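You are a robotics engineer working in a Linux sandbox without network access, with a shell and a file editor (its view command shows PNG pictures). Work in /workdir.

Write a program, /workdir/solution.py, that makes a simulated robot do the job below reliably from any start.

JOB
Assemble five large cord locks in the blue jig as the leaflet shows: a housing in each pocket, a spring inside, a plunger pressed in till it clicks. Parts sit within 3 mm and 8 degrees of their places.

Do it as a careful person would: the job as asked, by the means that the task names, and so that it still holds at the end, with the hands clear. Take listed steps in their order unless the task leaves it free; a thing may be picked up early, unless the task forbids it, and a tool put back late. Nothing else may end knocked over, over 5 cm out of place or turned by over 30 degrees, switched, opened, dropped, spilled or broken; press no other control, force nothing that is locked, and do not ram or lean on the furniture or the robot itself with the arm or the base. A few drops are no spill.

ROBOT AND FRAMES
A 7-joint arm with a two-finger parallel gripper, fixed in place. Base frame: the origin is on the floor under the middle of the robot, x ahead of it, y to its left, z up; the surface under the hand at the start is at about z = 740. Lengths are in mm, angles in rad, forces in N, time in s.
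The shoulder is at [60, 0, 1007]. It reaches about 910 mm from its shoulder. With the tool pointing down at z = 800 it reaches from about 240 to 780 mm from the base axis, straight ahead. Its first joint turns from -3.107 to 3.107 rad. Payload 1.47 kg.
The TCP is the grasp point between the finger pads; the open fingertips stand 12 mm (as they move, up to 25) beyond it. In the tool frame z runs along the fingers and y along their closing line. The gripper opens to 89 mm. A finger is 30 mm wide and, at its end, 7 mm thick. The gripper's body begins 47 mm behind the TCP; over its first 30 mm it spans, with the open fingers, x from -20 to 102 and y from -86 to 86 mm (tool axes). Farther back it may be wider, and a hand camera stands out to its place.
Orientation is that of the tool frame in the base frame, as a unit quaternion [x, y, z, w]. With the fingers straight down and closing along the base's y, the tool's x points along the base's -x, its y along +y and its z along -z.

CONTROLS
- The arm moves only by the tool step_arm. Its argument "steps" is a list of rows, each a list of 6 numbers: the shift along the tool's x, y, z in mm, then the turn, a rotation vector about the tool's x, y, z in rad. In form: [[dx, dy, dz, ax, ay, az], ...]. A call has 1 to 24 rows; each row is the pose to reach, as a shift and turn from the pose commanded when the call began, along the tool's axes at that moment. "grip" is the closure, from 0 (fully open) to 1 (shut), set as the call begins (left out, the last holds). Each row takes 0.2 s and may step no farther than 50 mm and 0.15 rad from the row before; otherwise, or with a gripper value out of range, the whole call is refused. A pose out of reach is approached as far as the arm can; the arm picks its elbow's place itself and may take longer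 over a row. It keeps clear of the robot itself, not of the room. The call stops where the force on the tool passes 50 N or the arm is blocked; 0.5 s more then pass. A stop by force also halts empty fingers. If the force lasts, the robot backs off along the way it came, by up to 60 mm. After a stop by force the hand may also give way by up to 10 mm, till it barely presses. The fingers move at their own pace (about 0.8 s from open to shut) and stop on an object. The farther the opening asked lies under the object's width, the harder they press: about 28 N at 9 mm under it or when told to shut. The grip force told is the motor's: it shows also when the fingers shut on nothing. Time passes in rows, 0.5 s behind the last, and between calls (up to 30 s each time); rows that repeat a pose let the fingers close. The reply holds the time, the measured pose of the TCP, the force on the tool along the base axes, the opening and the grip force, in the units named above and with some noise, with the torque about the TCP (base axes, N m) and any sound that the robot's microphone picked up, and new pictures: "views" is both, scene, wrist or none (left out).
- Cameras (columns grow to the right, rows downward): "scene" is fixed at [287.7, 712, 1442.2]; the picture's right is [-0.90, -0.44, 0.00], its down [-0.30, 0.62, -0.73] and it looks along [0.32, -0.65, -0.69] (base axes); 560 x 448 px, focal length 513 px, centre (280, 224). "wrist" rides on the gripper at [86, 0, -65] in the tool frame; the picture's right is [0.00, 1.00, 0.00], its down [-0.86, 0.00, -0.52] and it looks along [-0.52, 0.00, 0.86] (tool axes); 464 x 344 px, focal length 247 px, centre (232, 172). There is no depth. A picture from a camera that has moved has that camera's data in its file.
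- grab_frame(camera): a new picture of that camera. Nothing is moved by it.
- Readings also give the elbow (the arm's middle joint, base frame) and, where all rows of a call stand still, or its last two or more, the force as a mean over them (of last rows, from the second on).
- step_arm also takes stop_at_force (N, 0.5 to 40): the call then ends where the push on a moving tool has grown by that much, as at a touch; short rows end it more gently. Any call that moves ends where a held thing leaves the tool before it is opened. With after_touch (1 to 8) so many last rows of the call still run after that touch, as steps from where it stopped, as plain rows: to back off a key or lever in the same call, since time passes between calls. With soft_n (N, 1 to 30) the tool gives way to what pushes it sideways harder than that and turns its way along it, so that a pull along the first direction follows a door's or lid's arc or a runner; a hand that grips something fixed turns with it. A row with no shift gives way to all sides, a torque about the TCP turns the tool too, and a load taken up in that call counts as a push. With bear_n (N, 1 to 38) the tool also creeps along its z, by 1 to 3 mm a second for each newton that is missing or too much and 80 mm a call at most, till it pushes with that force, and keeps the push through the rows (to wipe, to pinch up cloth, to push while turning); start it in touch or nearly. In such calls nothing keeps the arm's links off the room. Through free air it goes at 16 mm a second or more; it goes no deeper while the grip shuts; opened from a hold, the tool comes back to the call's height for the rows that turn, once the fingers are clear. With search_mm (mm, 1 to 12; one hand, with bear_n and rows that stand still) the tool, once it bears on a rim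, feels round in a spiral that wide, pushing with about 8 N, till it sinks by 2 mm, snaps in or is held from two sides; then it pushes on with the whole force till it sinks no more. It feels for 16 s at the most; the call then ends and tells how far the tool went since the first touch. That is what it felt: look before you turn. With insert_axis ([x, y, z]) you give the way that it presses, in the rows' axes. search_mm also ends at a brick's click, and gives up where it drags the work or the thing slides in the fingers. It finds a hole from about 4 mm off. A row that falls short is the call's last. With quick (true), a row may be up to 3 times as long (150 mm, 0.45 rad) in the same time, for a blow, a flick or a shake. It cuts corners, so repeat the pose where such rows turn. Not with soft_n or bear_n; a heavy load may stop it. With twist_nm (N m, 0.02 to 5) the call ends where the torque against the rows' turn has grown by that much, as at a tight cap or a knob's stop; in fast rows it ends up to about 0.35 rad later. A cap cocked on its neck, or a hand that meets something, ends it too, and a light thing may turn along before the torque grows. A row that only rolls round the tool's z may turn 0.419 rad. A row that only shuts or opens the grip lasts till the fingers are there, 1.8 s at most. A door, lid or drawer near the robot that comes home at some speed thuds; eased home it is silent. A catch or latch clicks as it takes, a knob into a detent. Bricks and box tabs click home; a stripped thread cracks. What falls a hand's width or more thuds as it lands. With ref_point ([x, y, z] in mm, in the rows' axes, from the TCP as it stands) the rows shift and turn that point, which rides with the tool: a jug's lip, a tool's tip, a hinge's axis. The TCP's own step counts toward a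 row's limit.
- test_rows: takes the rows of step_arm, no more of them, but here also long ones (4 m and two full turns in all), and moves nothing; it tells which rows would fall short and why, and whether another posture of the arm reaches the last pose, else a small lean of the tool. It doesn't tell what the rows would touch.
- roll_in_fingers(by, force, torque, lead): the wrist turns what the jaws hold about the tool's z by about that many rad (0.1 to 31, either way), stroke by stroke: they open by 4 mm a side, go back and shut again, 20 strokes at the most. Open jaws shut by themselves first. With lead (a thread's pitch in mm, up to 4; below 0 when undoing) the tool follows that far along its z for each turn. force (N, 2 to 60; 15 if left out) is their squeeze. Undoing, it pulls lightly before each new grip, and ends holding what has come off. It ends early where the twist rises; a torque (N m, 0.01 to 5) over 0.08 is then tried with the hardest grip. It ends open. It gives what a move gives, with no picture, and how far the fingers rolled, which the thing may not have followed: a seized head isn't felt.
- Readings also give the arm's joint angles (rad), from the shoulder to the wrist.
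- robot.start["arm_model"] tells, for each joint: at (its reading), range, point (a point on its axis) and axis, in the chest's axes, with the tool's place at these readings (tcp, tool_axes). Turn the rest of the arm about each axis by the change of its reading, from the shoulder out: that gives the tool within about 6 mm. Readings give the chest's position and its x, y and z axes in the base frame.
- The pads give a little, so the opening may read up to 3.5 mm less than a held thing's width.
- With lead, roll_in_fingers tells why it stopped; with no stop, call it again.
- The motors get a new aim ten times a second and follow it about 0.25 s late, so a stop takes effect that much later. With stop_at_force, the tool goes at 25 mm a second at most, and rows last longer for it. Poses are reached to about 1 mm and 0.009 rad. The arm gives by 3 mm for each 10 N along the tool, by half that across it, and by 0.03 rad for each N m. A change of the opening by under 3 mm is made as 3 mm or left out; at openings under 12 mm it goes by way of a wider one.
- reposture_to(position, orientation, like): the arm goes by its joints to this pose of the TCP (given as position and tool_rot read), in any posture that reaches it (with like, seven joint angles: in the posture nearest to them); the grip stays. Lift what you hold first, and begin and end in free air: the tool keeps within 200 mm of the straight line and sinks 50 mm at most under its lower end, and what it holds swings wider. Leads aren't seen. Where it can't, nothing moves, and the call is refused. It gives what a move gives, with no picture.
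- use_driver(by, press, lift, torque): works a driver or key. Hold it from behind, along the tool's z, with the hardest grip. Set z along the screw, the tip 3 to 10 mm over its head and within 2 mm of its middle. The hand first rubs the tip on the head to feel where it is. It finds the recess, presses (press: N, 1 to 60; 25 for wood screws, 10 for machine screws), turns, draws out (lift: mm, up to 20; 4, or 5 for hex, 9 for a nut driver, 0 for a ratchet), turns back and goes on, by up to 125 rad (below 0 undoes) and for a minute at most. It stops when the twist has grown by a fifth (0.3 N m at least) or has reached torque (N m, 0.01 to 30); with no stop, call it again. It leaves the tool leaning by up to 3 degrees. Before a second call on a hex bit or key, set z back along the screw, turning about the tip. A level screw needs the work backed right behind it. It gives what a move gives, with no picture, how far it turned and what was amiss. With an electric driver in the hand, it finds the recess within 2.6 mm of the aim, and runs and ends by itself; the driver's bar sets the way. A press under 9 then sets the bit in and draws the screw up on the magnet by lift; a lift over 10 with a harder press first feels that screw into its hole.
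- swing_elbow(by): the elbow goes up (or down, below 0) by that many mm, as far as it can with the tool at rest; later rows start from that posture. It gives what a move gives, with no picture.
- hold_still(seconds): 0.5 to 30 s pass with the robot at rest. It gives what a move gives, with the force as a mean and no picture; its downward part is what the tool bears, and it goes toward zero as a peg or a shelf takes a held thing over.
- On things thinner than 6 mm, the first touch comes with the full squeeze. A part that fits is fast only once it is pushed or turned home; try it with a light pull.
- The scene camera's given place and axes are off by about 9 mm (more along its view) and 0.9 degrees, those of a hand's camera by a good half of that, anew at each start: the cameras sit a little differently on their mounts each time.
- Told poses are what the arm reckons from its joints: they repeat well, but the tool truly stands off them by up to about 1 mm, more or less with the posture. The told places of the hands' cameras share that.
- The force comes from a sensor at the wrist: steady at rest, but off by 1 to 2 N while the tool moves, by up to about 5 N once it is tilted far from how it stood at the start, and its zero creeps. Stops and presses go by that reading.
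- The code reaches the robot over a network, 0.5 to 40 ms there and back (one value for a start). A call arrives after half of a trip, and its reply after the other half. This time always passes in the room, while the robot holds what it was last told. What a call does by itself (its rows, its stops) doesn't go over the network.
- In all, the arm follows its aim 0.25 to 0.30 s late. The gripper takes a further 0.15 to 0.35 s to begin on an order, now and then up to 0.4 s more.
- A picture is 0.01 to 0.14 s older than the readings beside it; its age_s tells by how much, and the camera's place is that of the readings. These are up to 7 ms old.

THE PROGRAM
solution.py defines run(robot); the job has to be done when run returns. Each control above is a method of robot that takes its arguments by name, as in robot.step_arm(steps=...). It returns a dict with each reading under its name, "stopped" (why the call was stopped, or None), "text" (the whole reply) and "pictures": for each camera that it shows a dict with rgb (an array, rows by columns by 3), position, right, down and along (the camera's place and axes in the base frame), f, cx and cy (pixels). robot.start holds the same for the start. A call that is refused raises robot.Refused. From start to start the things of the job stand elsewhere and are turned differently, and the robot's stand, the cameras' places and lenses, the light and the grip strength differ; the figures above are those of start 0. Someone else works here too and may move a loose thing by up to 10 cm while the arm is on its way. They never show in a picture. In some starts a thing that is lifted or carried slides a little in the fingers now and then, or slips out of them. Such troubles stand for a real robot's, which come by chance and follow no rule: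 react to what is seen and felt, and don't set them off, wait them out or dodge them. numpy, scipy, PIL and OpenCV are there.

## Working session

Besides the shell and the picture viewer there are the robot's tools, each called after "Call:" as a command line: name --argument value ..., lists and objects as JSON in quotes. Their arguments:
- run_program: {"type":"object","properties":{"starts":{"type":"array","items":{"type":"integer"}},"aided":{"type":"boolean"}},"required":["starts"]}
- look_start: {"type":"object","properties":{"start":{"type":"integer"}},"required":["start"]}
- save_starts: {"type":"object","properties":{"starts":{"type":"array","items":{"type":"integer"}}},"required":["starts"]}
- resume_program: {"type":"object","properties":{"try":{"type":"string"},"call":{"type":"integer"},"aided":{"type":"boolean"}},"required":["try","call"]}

Start 0 reads:
time_s: 0.0
position: [422.6, -175.6, 1042.0]
tool_rot: [0.0, 1.0, 0.0, 0.0]
force: [0.0, 0.0, 0.0]
torque: [0.0, 0.0, 0.0]
opening: 88.8
grasp_force: 0.0
joint angles: [-0.737, -0.267, 0.251, 2.093, 0.068, 1.309, 2.63]
elbow: [47.9, 29.0, 1303.1]
chest position: [0.0, -0.0, 1006.8]
chest axes: [[1.0, -0.0002, 0.0], [0.0002, 1.0, 0.0], [0.0, 0.0, 1.0]]
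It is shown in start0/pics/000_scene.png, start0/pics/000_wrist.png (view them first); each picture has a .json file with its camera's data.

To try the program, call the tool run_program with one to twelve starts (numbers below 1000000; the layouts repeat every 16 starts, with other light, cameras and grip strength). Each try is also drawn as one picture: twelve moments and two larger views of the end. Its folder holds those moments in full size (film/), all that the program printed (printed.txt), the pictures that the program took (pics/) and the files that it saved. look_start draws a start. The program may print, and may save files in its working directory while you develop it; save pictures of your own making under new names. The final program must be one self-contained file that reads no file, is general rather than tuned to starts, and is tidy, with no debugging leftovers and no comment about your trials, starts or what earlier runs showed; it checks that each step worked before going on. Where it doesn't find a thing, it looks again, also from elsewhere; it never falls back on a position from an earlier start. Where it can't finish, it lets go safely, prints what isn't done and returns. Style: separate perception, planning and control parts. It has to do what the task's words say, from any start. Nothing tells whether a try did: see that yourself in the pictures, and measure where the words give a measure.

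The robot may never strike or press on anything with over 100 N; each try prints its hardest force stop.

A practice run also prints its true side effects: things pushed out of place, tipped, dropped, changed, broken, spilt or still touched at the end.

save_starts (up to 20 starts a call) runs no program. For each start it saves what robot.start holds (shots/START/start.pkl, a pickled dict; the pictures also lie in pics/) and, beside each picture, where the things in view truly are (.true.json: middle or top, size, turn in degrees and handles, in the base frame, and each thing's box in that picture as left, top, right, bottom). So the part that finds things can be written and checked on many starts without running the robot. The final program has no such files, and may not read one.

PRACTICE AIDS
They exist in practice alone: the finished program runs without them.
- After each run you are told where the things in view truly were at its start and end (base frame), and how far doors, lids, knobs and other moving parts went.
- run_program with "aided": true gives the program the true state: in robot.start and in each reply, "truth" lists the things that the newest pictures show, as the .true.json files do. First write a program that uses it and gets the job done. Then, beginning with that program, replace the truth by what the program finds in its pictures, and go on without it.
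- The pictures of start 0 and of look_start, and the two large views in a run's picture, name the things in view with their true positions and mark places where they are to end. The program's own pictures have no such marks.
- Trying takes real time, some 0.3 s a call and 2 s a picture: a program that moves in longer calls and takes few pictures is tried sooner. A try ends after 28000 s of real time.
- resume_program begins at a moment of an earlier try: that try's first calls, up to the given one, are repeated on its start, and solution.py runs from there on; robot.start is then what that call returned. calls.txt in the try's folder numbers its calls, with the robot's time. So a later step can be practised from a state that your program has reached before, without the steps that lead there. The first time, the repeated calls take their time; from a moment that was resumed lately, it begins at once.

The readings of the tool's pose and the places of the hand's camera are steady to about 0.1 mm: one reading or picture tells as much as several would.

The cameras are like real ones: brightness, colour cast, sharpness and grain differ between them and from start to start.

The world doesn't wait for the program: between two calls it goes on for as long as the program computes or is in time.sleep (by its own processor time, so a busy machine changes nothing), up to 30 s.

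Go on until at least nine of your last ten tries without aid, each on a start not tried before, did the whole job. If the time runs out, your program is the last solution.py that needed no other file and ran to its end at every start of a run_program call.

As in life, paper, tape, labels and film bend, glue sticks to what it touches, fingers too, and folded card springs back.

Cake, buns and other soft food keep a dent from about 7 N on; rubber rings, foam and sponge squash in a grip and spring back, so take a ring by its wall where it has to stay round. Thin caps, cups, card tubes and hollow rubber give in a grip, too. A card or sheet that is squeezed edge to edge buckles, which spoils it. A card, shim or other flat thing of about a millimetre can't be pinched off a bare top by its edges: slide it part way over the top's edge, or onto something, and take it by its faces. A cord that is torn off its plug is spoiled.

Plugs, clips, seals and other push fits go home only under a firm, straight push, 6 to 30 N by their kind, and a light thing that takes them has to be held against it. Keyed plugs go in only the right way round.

```bash
cd /workdir; ls -laR . | head -50; cat start0/pics/*.json
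```

```text
.:
total 16
drwxr-xr-x  4 agent agent 4096 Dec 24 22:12 .
drwxr-xr-x 22 root  root  4096 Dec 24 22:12 ..
drwxr-xr-x  2 agent agent 4096 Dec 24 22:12 pics
drwxr-xr-x  3 agent agent 4096 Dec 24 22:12 start0

./pics:
total 8
drwxr-xr-x 2 agent agent 4096 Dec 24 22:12 .
drwxr-xr-x 4 agent agent 4096 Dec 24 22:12 ..

./start0:
total 12
drwxr-xr-x 3 agent agent 4096 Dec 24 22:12 .
drwxr-xr-x 4 agent agent 4096 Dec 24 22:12 ..
drwxr-xr-x 2 agent agent 4096 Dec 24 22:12 pics

./start0/pics:
total 620
drwxr-xr-x 2 agent agent   4096 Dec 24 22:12 .
drwxr-xr-x 3 agent agent   4096 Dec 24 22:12 ..
-rw-r--r-- 1 agent agent    197 Jan  1  1970 000_scene.json
-rw-r--r-- 1 agent agent 410067 Jan  1  1970 000_scene.png
-rw-r--r-- 1 agent agent    195 Jan  1  1970 000_wrist.json
-rw-r--r-- 1 agent agent 202961 Jan  1  1970 000_wrist.png
{"position": [287.7, 712.0, 1442.2], "right": [-0.8986, -0.4388, 0.0], "down": [-0.3013, 0.6171, -0.7269], "along": [0.3189, -0.6532, -0.6868], "f": 513.3, "cx": 280.0, "cy": 224.0, "age_s": 0.056}{"position": [336.9, -174.1, 1107.2], "right": [0.0012, 1.0, -0.0005], "down": [0.8565, -0.0007, 0.5161], "along": [0.5161, -0.001, -0.8565], "f": 247.4, "cx": 232.0, "cy": 172.0, "age_s": 0.042}
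```

View /workdir/start0/pics/000_scene.png

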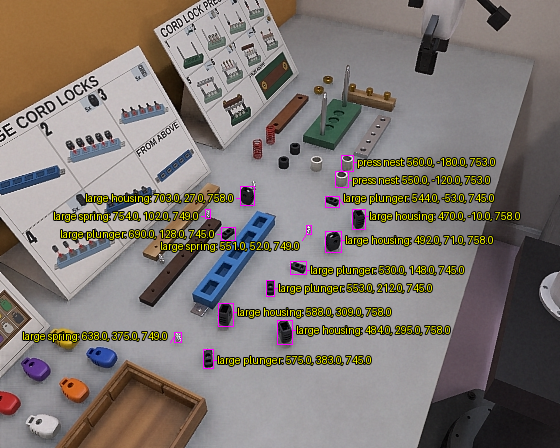

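View /workdir/start0/pics/000_wrist.png

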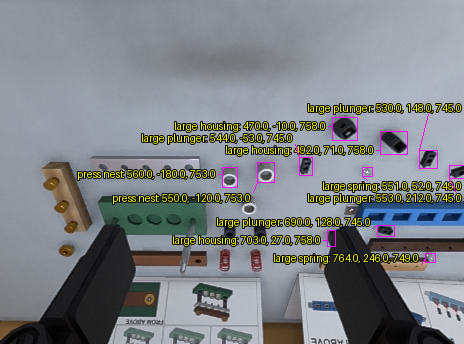

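Call:
save_starts --starts '[0,1,2,3,4,5,6,7,8,9,10,11,12,13,14,15]'

```text
shots/0: start.pkl, pics/000_scene.true.json, pics/000_wrist.true.json
shots/1: start.pkl, pics/000_scene.true.json, pics/000_wrist.true.json
shots/2: start.pkl, pics/000_scene.true.json, pics/000_wrist.true.json
shots/3: start.pkl, pics/000_scene.true.json, pics/000_wrist.true.json
shots/4: start.pkl, pics/000_scene.true.json, pics/000_wrist.true.json
shots/5: start.pkl, pics/000_scene.true.json, pics/000_wrist.true.json
shots/6: start.pkl, pics/000_scene.true.json, pics/000_wrist.true.json
shots/7: start.pkl, pics/000_scene.true.json, pics/000_wrist.true.json
shots/8: start.pkl, pics/000_scene.true.json, pics/000_wrist.true.json
shots/9: start.pkl, pics/000_scene.true.json, pics/000_wrist.true.json
shots/10: start.pkl, pics/000_scene.true.json, pics/000_wrist.true.json
shots/11: start.pkl, pics/000_scene.true.json, pics/000_wrist.true.json
shots/12: start.pkl, pics/000_scene.true.json, pics/000_wrist.true.json
shots/13: start.pkl, pics/000_scene.true.json, pics/000_wrist.true.json
shots/14: start.pkl, pics/000_scene.true.json, pics/000_wrist.true.json
shots/15: start.pkl, pics/000_scene.true.json, pics/000_wrist.true.json
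```

```bash
cd /workdir; ls -R shots | head -30; ls pics | head; nproc; free -g; python3 -c "import cv2,scipy,numpy;print(cv2.__version__,scipy.__version__,numpy.__version__)"; pip list 2>/dev/null
```

```text
shots:
0
1
10
11
12
13
14
15
2
3
4
5
6
7
8
9

shots/0:
pics
start.pkl

shots/0/pics:
000_scene.json
000_scene.png
000_scene.true.json
000_wrist.json
000_wrist.png
000_wrist.true.json

2
               total        used        free      shared  buff/cache   available
Mem:               3           0           3           0           0           3
Swap:              0           0           0
4.12.0 1.16.1 2.3.5
```

```bash
cd /workdir; cat shots/0/pics/000_scene.true.json; echo; cat shots/0/pics/000_wrist.true.json; echo; python3 -c "
import pickle
d=pickle.load(open('shots/0/start.pkl','rb'))
for k,v in d.items():
    if k=='pictures':
        for c,p in v.items(): print(c,{a:(b if a!='rgb' else b.shape) for a,b in p.items()})
    else: print(k,v)
"; python3 --version; python3 -c "import matplotlib" ; python3 -c "import sklearn"; python3 -c "import torch"; which gcc g++ cc
```

```text
{"time_s": 0.0, "things": [{"name": "large housing", "centre": [492.0, 71.0, 758.0], "size": [29.0, 18.0, 36.0], "yaw": 52.0, "tilt": 0, "foot_top_z": [740.0, 776.0], "box": [325, 231, 341, 252]}, {"name": "large spring", "centre": [754.0, 102.0, 749.0], "size": [9.0, 9.0, 18.0], "yaw": 151.0, "tilt": 0, "foot_top_z": [740.0, 758.0], "box": [205, 209, 210, 218]}, {"name": "large housing", "centre": [484.0, 295.0, 758.0], "size": [29.0, 18.0, 36.0], "yaw": 137.0, "tilt": 0, "foot_top_z": [740.0, 776.0], "box": [277, 320, 292, 344]}, {"name": "large spring", "centre": [638.0, 375.0, 749.0], "size": [9.0, 9.0, 18.0], "yaw": 58.0, "tilt": 0, "foot_top_z": [740.0, 758.0], "box": [174, 332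, 181, 342]}, {"name": "large housing", "centre": [588.0, 309.0, 758.0], "size": [29.0, 18.0, 36.0], "yaw": 100.0, "tilt": 0, "foot_top_z": [740.0, 776.0], "box": [218, 303, 233, 326]}, {"name": "large housing", "centre": [703.0, 27.0, 758.0], "size": [29.0, 18.0, 36.0], "yaw": -2.0, "tilt": 0, "foot_top_z": [740.0, 776.0], "box": [240, 186, 254, 205]}, {"name": "large spring", "centre": [764.0, 246.0, 749.0], "size": [9.0, 9.0, 18.0], "yaw": 167.0, "tilt": 0, "foot_top_z": [740.0, 758.0]}, {"name": "large housing", "centre": [470.0, -10.0, 758.0], "size": [29.0, 18.0, 36.0], "yaw": 133.0, "tilt": 0, "foot_top_z": [740.0, 776.0], "box": [352, 209, 365, 229]}, {"name": "large spring", "centre": [551.0, 52.0, 749.0], "size": [9.0, 9.0, 18.0], "yaw": -86.0, "tilt": 0, "foot_top_z": [740.0, 758.0], "box": [306, 225, 311, 234]}, {"name": "large plunger", "centre": [575.0, 383.0, 745.0], "size": [14.0, 9.0, 31.0], "yaw": -145.0, "tilt": 90, "foot_top_z": [740.0, 749.0], "box": [203, 349, 213, 368]}, {"name": "large plunger", "centre": [544.0, -53.0, 745.0], "size": [14.0, 9.0, 31.0], "yaw": -98.0, "tilt": 90, "foot_top_z": [740.0, 749.0], "box": [325, 196, 339, 207]}, {"name": "large plunger", "centre": [690.0, 128.0, 745.0], "size": [14.0, 9.0, 31.0], "yaw": 165.0, "tilt": 90, "foot_top_z": [740.0, 749.0], "box": [221, 227, 235, 240]}, {"name": "large plunger", "centre": [553.0, 212.0, 745.0], "size": [14.0, 9.0, 31.0], "yaw": -154.0, "tilt": 90, "foot_top_z": [740.0, 749.0], "box": [266, 280, 274, 296]}, {"name": "large plunger", "centre": [530.0, 148.0, 745.0], "size": [14.0, 9.0, 31.0], "yaw": -91.0, "tilt": 90, "foot_top_z": [740.0, 749.0], "box": [290, 261, 306, 274]}, {"name": "press nest", "centre": [560.0, -180.0, 753.0], "size": [26.0, 26.0, 26.0], "yaw": -90.0, "tilt":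 0, "foot_top_z": [740.0, 766.0], "box": [341, 155, 353, 171]}, {"name": "press nest", "centre": [550.0, -120.0, 753.0], "size": [26.0, 26.0, 26.0], "yaw": -90.0, "tilt": 0, "foot_top_z": [740.0, 766.0], "box": [335, 171, 348, 187]}]}
{"time_s": 0.0, "things": [{"name": "large housing", "centre": [492.0, 71.0, 758.0], "size": [29.0, 18.0, 36.0], "yaw": 52.0, "tilt": 0, "foot_top_z": [740.0, 776.0], "box": [380, 131, 407, 154]}, {"name": "large spring", "centre": [754.0, 102.0, 749.0], "size": [9.0, 9.0, 18.0], "yaw": 151.0, "tilt": 0, "foot_top_z": [740.0, 758.0]}, {"name": "large housing", "centre": [484.0, 295.0, 758.0], "size": [29.0, 18.0, 36.0], "yaw": 137.0, "tilt": 0, "foot_top_z": [740.0, 776.0]}, {"name": "large spring", "centre": [638.0, 375.0, 749.0], "size": [9.0, 9.0, 18.0], "yaw": 58.0, "tilt": 0, "foot_top_z": [740.0, 758.0]}, {"name": "large housing", "centre": [588.0, 309.0, 758.0], "size": [29.0, 18.0, 36.0], "yaw": 100.0, "tilt": 0, "foot_top_z": [740.0, 776.0]}, {"name": "large housing", "centre": [703.0, 27.0, 758.0], "size": [29.0, 18.0, 36.0], "yaw": -2.0, "tilt": 0, "foot_top_z": [740.0, 776.0], "box": [327, 230, 335, 246]}, {"name": "large spring", "centre": [764.0, 246.0, 749.0], "size": [9.0, 9.0, 18.0], "yaw": 167.0, "tilt": 0, "foot_top_z": [740.0, 758.0], "box": [425, 253, 435, 262]}, {"name": "large housing", "centre": [470.0, -10.0, 758.0], "size": [29.0, 18.0, 36.0], "yaw": 133.0, "tilt": 0, "foot_top_z": [740.0, 776.0], "box": [332, 117, 357, 140]}, {"name": "large spring", "centre": [551.0, 52.0, 749.0], "size": [9.0, 9.0, 18.0], "yaw": -86.0, "tilt": 0, "foot_top_z": [740.0, 758.0], "box": [362, 167, 372, 176]}, {"name": "large plunger", "centre": [575.0, 383.0, 745.0], "size": [14.0, 9.0, 31.0], "yaw": -145.0, "tilt": 90, "foot_top_z":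 [740.0, 749.0]}, {"name": "large plunger", "centre": [544.0, -53.0, 745.0], "size": [14.0, 9.0, 31.0], "yaw": -98.0, "tilt": 90, "foot_top_z": [740.0, 749.0], "box": [299, 157, 312, 175]}, {"name": "large plunger", "centre": [690.0, 128.0, 745.0], "size": [14.0, 9.0, 31.0], "yaw": 165.0, "tilt": 90, "foot_top_z": [740.0, 749.0], "box": [377, 225, 394, 236]}, {"name": "large plunger", "centre": [553.0, 212.0, 745.0], "size": [14.0, 9.0, 31.0], "yaw": -154.0, "tilt": 90, "foot_top_z": [740.0, 749.0], "box": [449, 165, 464, 178]}, {"name": "large plunger", "centre": [530.0, 148.0, 745.0], "size": [14.0, 9.0, 31.0], "yaw": -91.0, "tilt": 90, "foot_top_z": [740.0, 749.0], "box": [419, 150, 437, 168]}, {"name": "press nest", "centre": [560.0, -180.0, 753.0], "size": [26.0, 26.0, 26.0], "yaw": -90.0, "tilt": 0, "foot_top_z": [740.0, 766.0], "box": [222, 167, 237, 187]}, {"name": "press nest", "centre": [550.0, -120.0, 753.0], "size": [26.0, 26.0, 26.0], "yaw": -90.0, "tilt": 0, "foot_top_z": [740.0, 766.0], "box": [257, 162, 274, 182]}]}
stopped None
text time_s: 0.0
position: [422.6, -175.6, 1042.0]
tool_rot: [0.0, 1.0, 0.0, 0.0]
force: [0.0, 0.0, 0.0]
torque: [0.0, 0.0, 0.0]
opening: 88.8
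grasp_force: 0.0
joint angles: [-0.737, -0.267, 0.251, 2.093, 0.068, 1.309, 2.63]
elbow: [47.9, 29.0, 1303.1]
chest position: [0.0, -0.0, 1006.8]
chest axes: [[1.0, -0.0002, 0.0], [0.0002, 1.0, 0.0], [0.0, 0.0, 1.0]]
time_s 0.0
position [422.6, -175.6, 1042.0]
tool_rot [0.0, 1.0, 0.0, 0.0]
force [0.0, 0.0, 0.0]
torque [0.0, 0.0, 0.0]
opening 88.8
grasp_force 0.0
joint angles [-0.737, -0.267, 0.251, 2.093, 0.068, 1.309, 2.63]
elbow [47.9, 29.0, 1303.1]
chest position [0.0, -0.0, 1006.8]
chest axes [[1.0, -0.0002, 0.0], [0.0002, 1.0, 0.0], [0.0, 0.0, 1.0]]
scene {'position': array([ 287.7,  712. , 1442.2]), 'right': array([-0.8986, -0.4388,  0.    ]), 'down': array([-0.3013,  0.6171, -0.7269]), 'along': array([ 0.3189, -0.6532, -0.6868]), 'f': 513.3, 'cx': 280.0, 'cy': 224.0, 'age_s': 0.056, 'rgb': (448, 560, 3)}
wrist {'position': array([ 336.9, -174.1, 1107.2]), 'right': array([ 1.2e-03,  1.0e+00, -5.0e-04]), 'down': array([ 8.565e-01, -7.000e-04,  5.161e-01]), 'along': array([ 0.5161, -0.001 , -0.8565]), 'f': 247.4, 'cx': 232.0, 'cy': 172.0, 'age_s': 0.042, 'rgb': (344, 464, 3)}
arm_model {'at': [-0.73688, -0.26738, 0.25185, 2.093, 0.06807, 1.30882, 2.62986], 'range': [[-3.05433, 3.05433], [-2.02458, 2.05949], [-3.05433, 3.05433], [-0.05236, 3.15905], [-3.05433, 3.05433], [-1.65806, 3.10669], [-3.05433, 3.05433]], 'point': [[60.0, 0.0, 0.0], [60.0, 0.0, 0.0], [2.7, 52.0, 282.6], [47.8, 28.8, 296.0], [356.3, -138.3, 281.9], [356.3, -138.3, 281.9], [422.6, -175.5, 184.9]], 'axis': [[0.0, 0.0, 1.0], [0.672, 0.7405, 0.0], [-0.1957, 0.1776, 0.9645], [0.4728, 0.8787, -0.0659], [0.8423, -0.4726, -0.2593], [0.4893, 0.8721, -0.0001], [-0.0004, 0.0001, -1.0]], 'slides': [False, False, False, False, False, False, False], 'tcp': [422.5, -175.5, 35.1], 'tool_axes': [[-1.0, -0.0004,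 0.0004], [-0.0004, 1.0, 0.0001], [-0.0004, 0.0001, -1.0]]}
Python 3.13.15Traceback (most recent call last):
  File "<string>", line 1, in <module>
    import matplotlib
ModuleNotFoundError: No module named 'matplotlib'
Traceback (most recent call last):
  File "<string>", line 1, in <module>
    import sklearn
ModuleNotFoundError: No module named 'sklearn'
Traceback (most recent call last):
  File "<string>", line 1, in <module>
    import torch
ModuleNotFoundError: No module named 'torch'
which: no gcc in (/usr/local/sbin:/usr/local/bin:/usr/sbin:/usr/bin:/sbin:/bin)
which: no g++ in (/usr/local/sbin:/usr/local/bin:/usr/sbin:/usr/bin:/sbin:/bin)
which: no cc in (/usr/local/sbin:/usr/local/bin:/usr/sbin:/usr/bin:/sbin:/bin)
```

```bash
cd /workdir; mkdir -p v; python3 -c "
import cv2
im=cv2.imread('shots/0/pics/000_scene.png')
cv2.imwrite('v/a.png',cv2.resize(im,None,fx=2.5,fy=2.5,interpolation=cv2.INTER_CUBIC))
im=cv2.imread('shots/0/pics/000_wrist.png')
cv2.imwrite('v/b.png',cv2.resize(im,None,fx=3,fy=3,interpolation=cv2.INTER_CUBIC))
"
```

```text
(no output)
```

View /workdir/v/a.png

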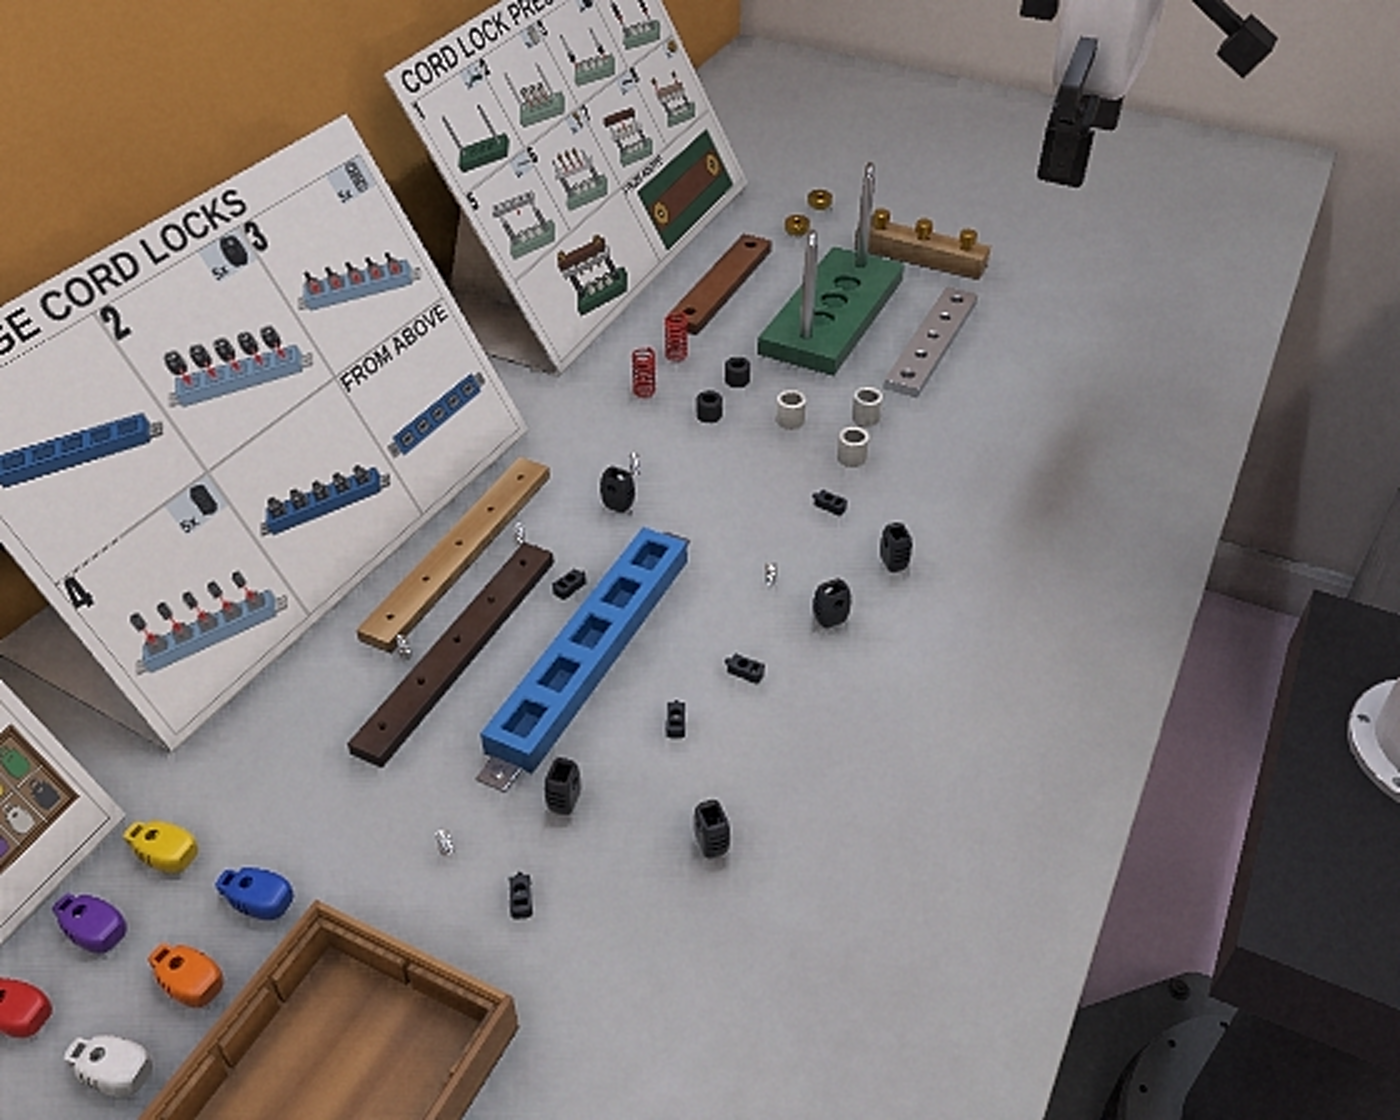

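View /workdir/v/b.png

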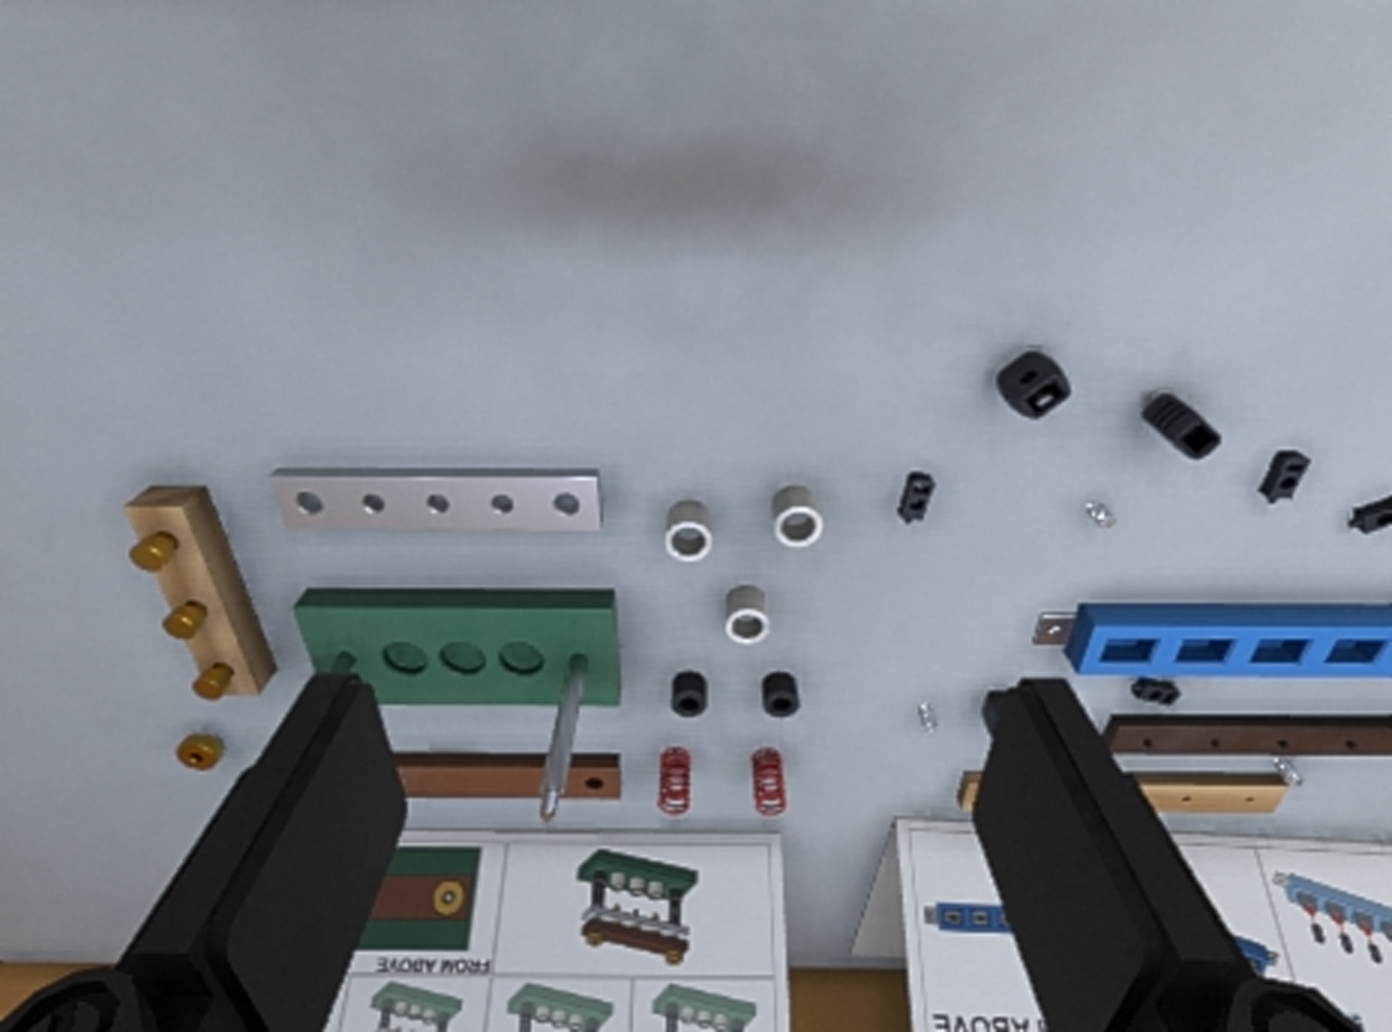

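```bash
cd /workdir; python3 -c "
import cv2,numpy as np
for k in range(2):
    ims=[cv2.imread(f'shots/{i}/pics/000_scene.png') for i in range(8*k,8*k+8)]
    print([i.shape for i in ims])
    ims=[cv2.resize(i,(560,448)) for i in ims]
    ims.append(np.zeros_like(ims[0]))
    cv2.imwrite(f'v/m{k}.png',np.vstack([np.hstack(ims[3*r:3*r+3]) for r in range(3)]))
"
python3 - <<'E'
import json,pickle
for i in range(16):
    d=pickle.load(open(f'shots/{i}/start.pkl','rb'))
    print(i,d['position'],d['tool_rot'],d['chest position'],d['pictures']['scene']['position'],d['pictures']['scene']['f'],d['pictures']['wrist']['f'],d['pictures']['wrist']['position'])
    T={}
    for c in ('scene','wrist'):
        for t in json.load(open(f'shots/{i}/pics/000_{c}.true.json'))['things']:
            T[(t['name'],tuple(t['centre']))]=t
    for n in sorted(set(k[0] for k in T)):
        print('   ',n,[(int(t['centre'][0]),int(t['centre'][1]),int(t['centre'][2]),int(t['yaw']),t['tilt']) for k,t in T.items() if k[0]==n])
E
```

```text
[(448, 560, 3), (448, 560, 3), (448, 560, 3), (448, 560, 3), (448, 560, 3), (448, 560, 3), (448, 560, 3), (448, 560, 3)]
[(448, 560, 3), (448, 560, 3), (448, 560, 3), (448, 560, 3), (448, 560, 3), (448, 560, 3), (448, 560, 3), (448, 560, 3)]
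0 [422.6, -175.6, 1042.0] [0.0, 1.0, 0.0, 0.0] [0.0, -0.0, 1006.8] [ 287.7  712.  1442.2] 513.3 247.4 [ 336.9 -174.1 1107.2]
    large housing [(492, 71, 758, 52, 0), (484, 295, 758, 137, 0), (588, 309, 758, 100, 0), (703, 27, 758, -2, 0), (470, -10, 758, 133, 0)]
    large plunger [(575, 383, 745, -145, 90), (544, -53, 745, -98, 90), (690, 128, 745, 165, 90), (553, 212, 745, -154, 90), (530, 148, 745, -91, 90)]
    large spring [(754, 102, 749, 151, 0), (638, 375, 749, 58, 0), (764, 246, 749, 167, 0), (551, 52, 749, -86, 0)]
    press nest [(560, -180, 753, -90, 0), (550, -120, 753, -90, 0)]
1 [460.0, -49.8, 1067.2] [0.002, 1.0, 0.0, -0.001] [0.1, -0.0, 1007.0] [ 330.1  709.  1510.4] 556.5 247.4 [ 375.1  -49.3 1132.3]
    large housing [(692, 400, 758, 21, 0), (709, 101, 758, -69, 0), (589, 35, 758, 156, 0), (593, 153, 758, -81, 0), (452, 76, 758, 3, 0)]
    large plunger [(695, 184, 745, -21, 90), (589, 313, 745, 57, 90), (756, 82, 745, 146, 90), (546, 199, 745, 39, 90), (682, 337, 745, -155, 90)]
    large spring [(784, 318, 749, 121, 0), (500, 319, 749, -18, 0), (722, 365, 749, -135, 0), (706, 309, 749, -11, 0)]
    press nest [(550, -70, 753, -90, 0), (560, -130, 753, -90, 0)]
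2 [437.4, -200.2, 1047.1] [0.001, 1.0, 0.0, 0.0] [0.1, 0.0, 1007.0] [ 391.3  687.8 1472.8] 561.3 247.4 [ 352.3 -200.5 1112.2]
    large housing [(702, 372, 758, 96, 0), (637, 3, 758, 73, 0), (552, 180, 758, -32, 0), (626, 143, 758, 165, 0), (446, 143, 758, -75, 0)]
    large plunger [(488, 287, 745, 89, 90), (532, 131, 745, 174, 90), (689, 73, 745, 82, 90), (751, 373, 745, 164, 90), (633, 227, 745, -114, 90)]
    large spring [(481, 366, 749, 88, 0), (709, -4, 749, 28, 0), (638, -42, 749, 141, 0), (758, 9, 749, 109, 0), (569, 323, 749, -56, 0)]
    press nest [(510, -180, 753, -90, 0)]
3 [401.5, -336.4, 981.6] [0.0, 1.0, 0.0, 0.0] [0.0, 0.0, 1007.0] [  44.   595.1 1379.1] 600.1 247.4 [ 316.5 -336.2 1046.7]
    large housing [(457, 57, 758, 67, 0), (689, 85, 758, -82, 0), (673, 253, 758, 145, 0), (393, 10, 758, -23, 0), (606, 163, 758, -47, 0)]
    large plunger [(736, -156, 745, 67, 90), (495, 146, 745, -129, 90), (707, -29, 745, -130, 90), (695, -83, 745, 142, 90), (574, -151, 745, -143, 90)]
    large spring [(776, 212, 749, -66, 0), (632, -126, 749, 89, 0), (569, 56, 749, 2, 0), (489, -81, 749, 97, 0), (517, 205, 749, -6, 0)]
    press nest [(560, -280, 753, -90, 0)]
4 [362.9, 152.6, 1087.5] [-0.001, 1.0, 0.0, 0.0] [0.0, -0.1, 1007.1] [ 141.1  642.5 1423.1] 615.4 247.4 [ 277.   153.9 1152.5]
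    large housing [(575, 372, 758, -19, 0), (457, 230, 758, -34, 0), (501, 138, 758, -114, 0), (732, 127, 758, 0, 0), (676, 142, 758, -38, 0)]
    large plunger [(505, 359, 745, 77, 90), (504, 26, 745, 39, 90), (588, 164, 745, -92, 90), (826, 45, 745, 0, 90), (804, 380, 745, -35, 90)]
    large spring [(540, 243, 749, -91, 0), (757, 295, 749, 50, 0), (775, 278, 744, 105, 90), (538, 273, 749, -85, 0), (593, 200, 749, 124, 0)]
    press nest [(550, -70, 753, -90, 0)]
5 [365.7, 140.0, 1027.0] [0.0, 1.0, -0.001, 0.0] [0.1, 0.0, 1006.9] [  35.7 -346.1 1406.3] 615.4 247.4 [ 279.6  138.2 1092.1]
    large housing [(459, 38, 758, 52, 0), (535, 95, 758, 28, 0), (552, 170, 758, -87, 0), (638, 333, 758, 105, 0), (718, 25, 758, 26, 0)]
    large plunger [(596, -32, 745, 97, 90), (680, 107, 745, 158, 90), (574, 288, 745, 161, 90), (611, -124, 745, -21, 90), (675, 286, 745, -126, 90)]
    large spring [(583, 100, 749, -28, 0), (475, 210, 749, 68, 0), (452, 142, 749, 55, 0), (511, 214, 749, 40, 0), (472, 101, 749, -101, 0)]
6 [425.0, 290.8, 1044.7] [0.0, 1.0, 0.0, 0.0] [0.2, 0.0, 1007.0] [  -5.1 -499.3 1395.7] 615.4 247.4 [ 339.8  289.6 1109.7]
    blue sample lock [(675, 359, 749, -83, 0)]
    large housing [(497, 167, 758, 3, 0), (474, 66, 758, 125, 0), (527, 103, 758, 115, 0), (335, 115, 758, -131, 0), (499, 18, 758, 80, 0)]
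    large plunger [(628, -102, 745, -60, 90), (757, 64, 745, 26, 90), (608, 288, 745, -133, 90), (738, -146, 745, -9, 90), (661, -38, 745, -141, 90)]
    large spring [(720, 283, 749, 75, 0), (574, -104, 749, -99, 0), (403, 76, 749, -161, 0), (451, -61, 749, 132, 0)]
    sample case [(550, 455, 759, -90, 0)]
7 [389.6, -121.5, 1058.8] [0.0, 1.0, 0.0, 0.0] [-0.1, -0.1, 1007.1] [ 199.8  624.4 1524.9] 517.8 247.4 [ 302.6 -122.7 1123.7]
    large housing [(484, 45, 758, -73, 0), (509, 102, 758, -11, 0), (682, -101, 758, -79, 0), (372, 158, 758, -159, 0), (537, 55, 758, 1, 0)]
    large plunger [(577, -114, 745, 156, 90), (527, 268, 745, 127, 90), (633, 329, 745, 78, 90), (544, -49, 745, -166, 90), (673, 13, 745, -86, 90)]
    large spring [(491, 226, 749, 52, 0), (541, 333, 749, -93, 0), (417, 264, 749, -105, 0), (548, 95, 749, -166, 0)]
    press nest [(500, -170, 753, -90, 0), (510, -230, 753, -90, 0)]
8 [454.4, -87.7, 1066.4] [0.0, 1.0, 0.001, -0.001] [0.1, -0.0, 1007.1] [ 407.6 -677.2 1041.5] 586.9 247.4 [ 367.1  -87.  1131.3]
    large housing [(475, 271, 758, 19, 0), (679, 186, 758, -129, 0), (618, 360, 758, -172, 0), (577, 189, 758, -176, 0), (623, -93, 758, -67, 0)]
    large plunger [(538, 293, 745, -156, 90), (693, 60, 745, -47, 90), (742, -18, 745, -179, 90), (428, -20, 745, -78, 90), (795, -44, 745, -69, 90)]
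    large spring [(576, 106, 749, 137, 0), (701, 115, 749, -140, 0), (760, 236, 749, -8, 0), (516, 40, 749, -119, 0)]
    press nest [(550, -120, 753, -90, 0), (560, -180, 753, -90, 0)]
9 [434.5, 50.3, 1018.4] [0.0, 1.0, 0.0, 0.0] [0.0, -0.2, 1007.0] [ -86.9 -495.4 1520.3] 615.4 247.4 [ 346.2   49.9 1083.5]
    large housing [(507, -393, 758, 59, 0), (575, -301, 758, 135, 0), (502, -319, 758, 43, 0), (503, -543, 758, -107, 0), (524, -673, 758, -17, 0)]
    large plunger [(546, -218, 745, 171, 90), (563, -647, 745, 22, 90), (643, -330, 762, -96, 8), (505, -248, 745, -10, 90), (440, -612, 745, -58, 90)]
    large spring [(796, -434, 749, 17, 0), (611, -431, 749, 136, 0), (433, -533, 749, 50, 0), (544, -574, 761, -6, 0), (583, -440, 749, 87, 0)]
10 [93.8, -419.6, 1050.3] [0.0, 1.0, 0.0, 0.0] [-0.1, 0.0, 1007.0] [ 405.8  178.6 1466.2] 598.5 247.4 [   8.3 -418.8 1115.6]
    large housing [(506, -308, 758, -147, 0), (275, -318, 758, -49, 0), (193, -479, 758, -175, 0), (530, -426, 758, -72, 0), (379, -465, 758, 104, 0)]
    large plunger [(435, -339, 745, -131, 90), (249, -558, 745, 108, 90), (297, -510, 745, -126, 90), (303, -442, 745, 127, 90), (347, -619, 745, 45, 90)]
    large spring [(620, -538, 749, 178, 0), (458, -530, 749, -155, 0), (313, -559, 749, 18, 0), (636, -440, 749, 48, 0), (336, -371, 749, -46, 0)]
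    press nest [(163, -615, 753, -135, 0)]
11 [432.1, 64.9, 1062.1] [0.001, 1.0, -0.001, 0.001] [0.1, 0.1, 1007.0] [ 308.1 -477.3 1352.5] 563.9 247.4 [ 346.3   66.7 1127.1]
    large housing [(729, -17, 758, 64, 0), (593, -97, 758, 64, 0), (498, 221, 758, -100, 0), (622, 223, 758, 105, 0), (691, -107, 758, -82, 0)]
    large plunger [(484, 73, 745, -92, 90), (609, 168, 745, -30, 90), (712, 258, 745, -161, 90), (781, -113, 745, -96, 90), (821, 237, 745, 179, 90)]
    large spring [(543, 92, 749, 106, 0), (694, 172, 755, 115, 0), (500, 41, 749, 40, 0), (576, 131, 749, 128, 0), (738, 68, 749, 100, 0)]
12 [373.8, 285.7, 1088.9] [0.0, 1.0, 0.0, 0.0] [0.1, -0.1, 1006.9] [ 308.5 -565.9 1429.1] 593.0 247.4 [ 288.8  285.7 1149. ]
    large housing [(683, -22, 758, 33, 0), (493, -166, 758, -148, 0), (788, -227, 758, 52, 0), (660, -205, 758, -17, 0), (689, -140, 758, -80, 0)]
    large plunger [(791, 116, 745, 167, 90), (571, 49, 745, 30, 90), (670, 184, 745, -37, 90), (733, -242, 745, -93, 90), (509, -238, 745, 79, 90)]
    large spring [(564, -108, 749, 111, 0), (669, -252, 749, 64, 0), (818, 77, 749, 31, 0), (816, 38, 749, 83, 0), (565, -39, 749, -96, 0)]
    sample case [(600, 355, 759, -90, 0)]
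13 [461.0, 45.8, 1011.9] [0.001, 1.0, 0.0, 0.0] [-0.1, -0.2, 1007.0] [  38.7 -519.2 1350.2] 615.4 247.4 [ 374.8   47.5 1076.9]
    large housing [(529, -28, 758, 149, 0), (464, -155, 758, -85, 0), (758, -135, 758, 2, 0), (390, 83, 758, 49, 0), (603, 232, 758, -55, 3)]
    large plunger [(644, 167, 745, -152, 90), (493, -105, 745, 60, 90), (605, -166, 745, -92, 90), (629, -103, 745, -12, 90), (663, -44, 745, -80, 90)]
    large spring [(769, -66, 749, 10, 0), (650, 260, 749, -159, 0), (447, 248, 749, -54, 0), (453, -14, 749, 131, 0), (716, -89, 749, -90, 0)]
    spring peg bar [(680, 125, 749, -90, 0)]
14 [336.5, 157.5, 1028.1] [0.0, 1.0, 0.0, 0.001] [-0.0, 0.1, 1006.9] [ 397.9 -750.4 1423. ] 514.0 247.4 [ 251.4  158.4 1093.2]
    large housing [(771, 26, 758, 178, 0), (482, -69, 758, 139, 0), (668, -324, 758, -145, 0), (518, 29, 758, 51, 0), (598, -18, 758, 31, 3)]
    large plunger [(480, -414, 745, -91, 90), (436, -249, 745, -31, 90), (766, -152, 745, 150, 90), (590, -169, 761, 112, 0), (695, -395, 745, 104, 90)]
    large spring [(414, -190, 749, -93, 0), (639, -382, 749, 39, 0), (485, -303, 749, 38, 0), (730, -57, 749, -115, 0), (660, -23, 761, 106, 0)]
    sample case [(550, 205, 759, -90, 0)]
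15 [360.6, -160.9, 1084.2] [0.0, 1.0, 0.0, -0.001] [0.1, -0.1, 1006.9] [ 422.5 -476.5 1524. ] 615.4 247.4 [ 272.8 -160.8 1149.2]
    large housing [(589, 112, 758, 173, 0), (597, 197, 758, -13, 0), (532, -107, 758, -153, 0), (704, -91, 758, 90, 0), (648, -72, 758, -38, 0)]
    large plunger [(646, 130, 745, -34, 90), (793, -24, 745, 178, 90), (559, -36, 745, -84, 90), (525, 6, 745, 162, 90), (764, -118, 745, -14, 90)]
    large spring [(519, 80, 749, -61, 0), (570, 77, 749, 49, 0), (873, 63, 749, 23, 0), (534, 196, 749, -157, 0), (787, -61, 749, -149, 0)]
    press nest [(600, -220, 753, -90, 0)]
```

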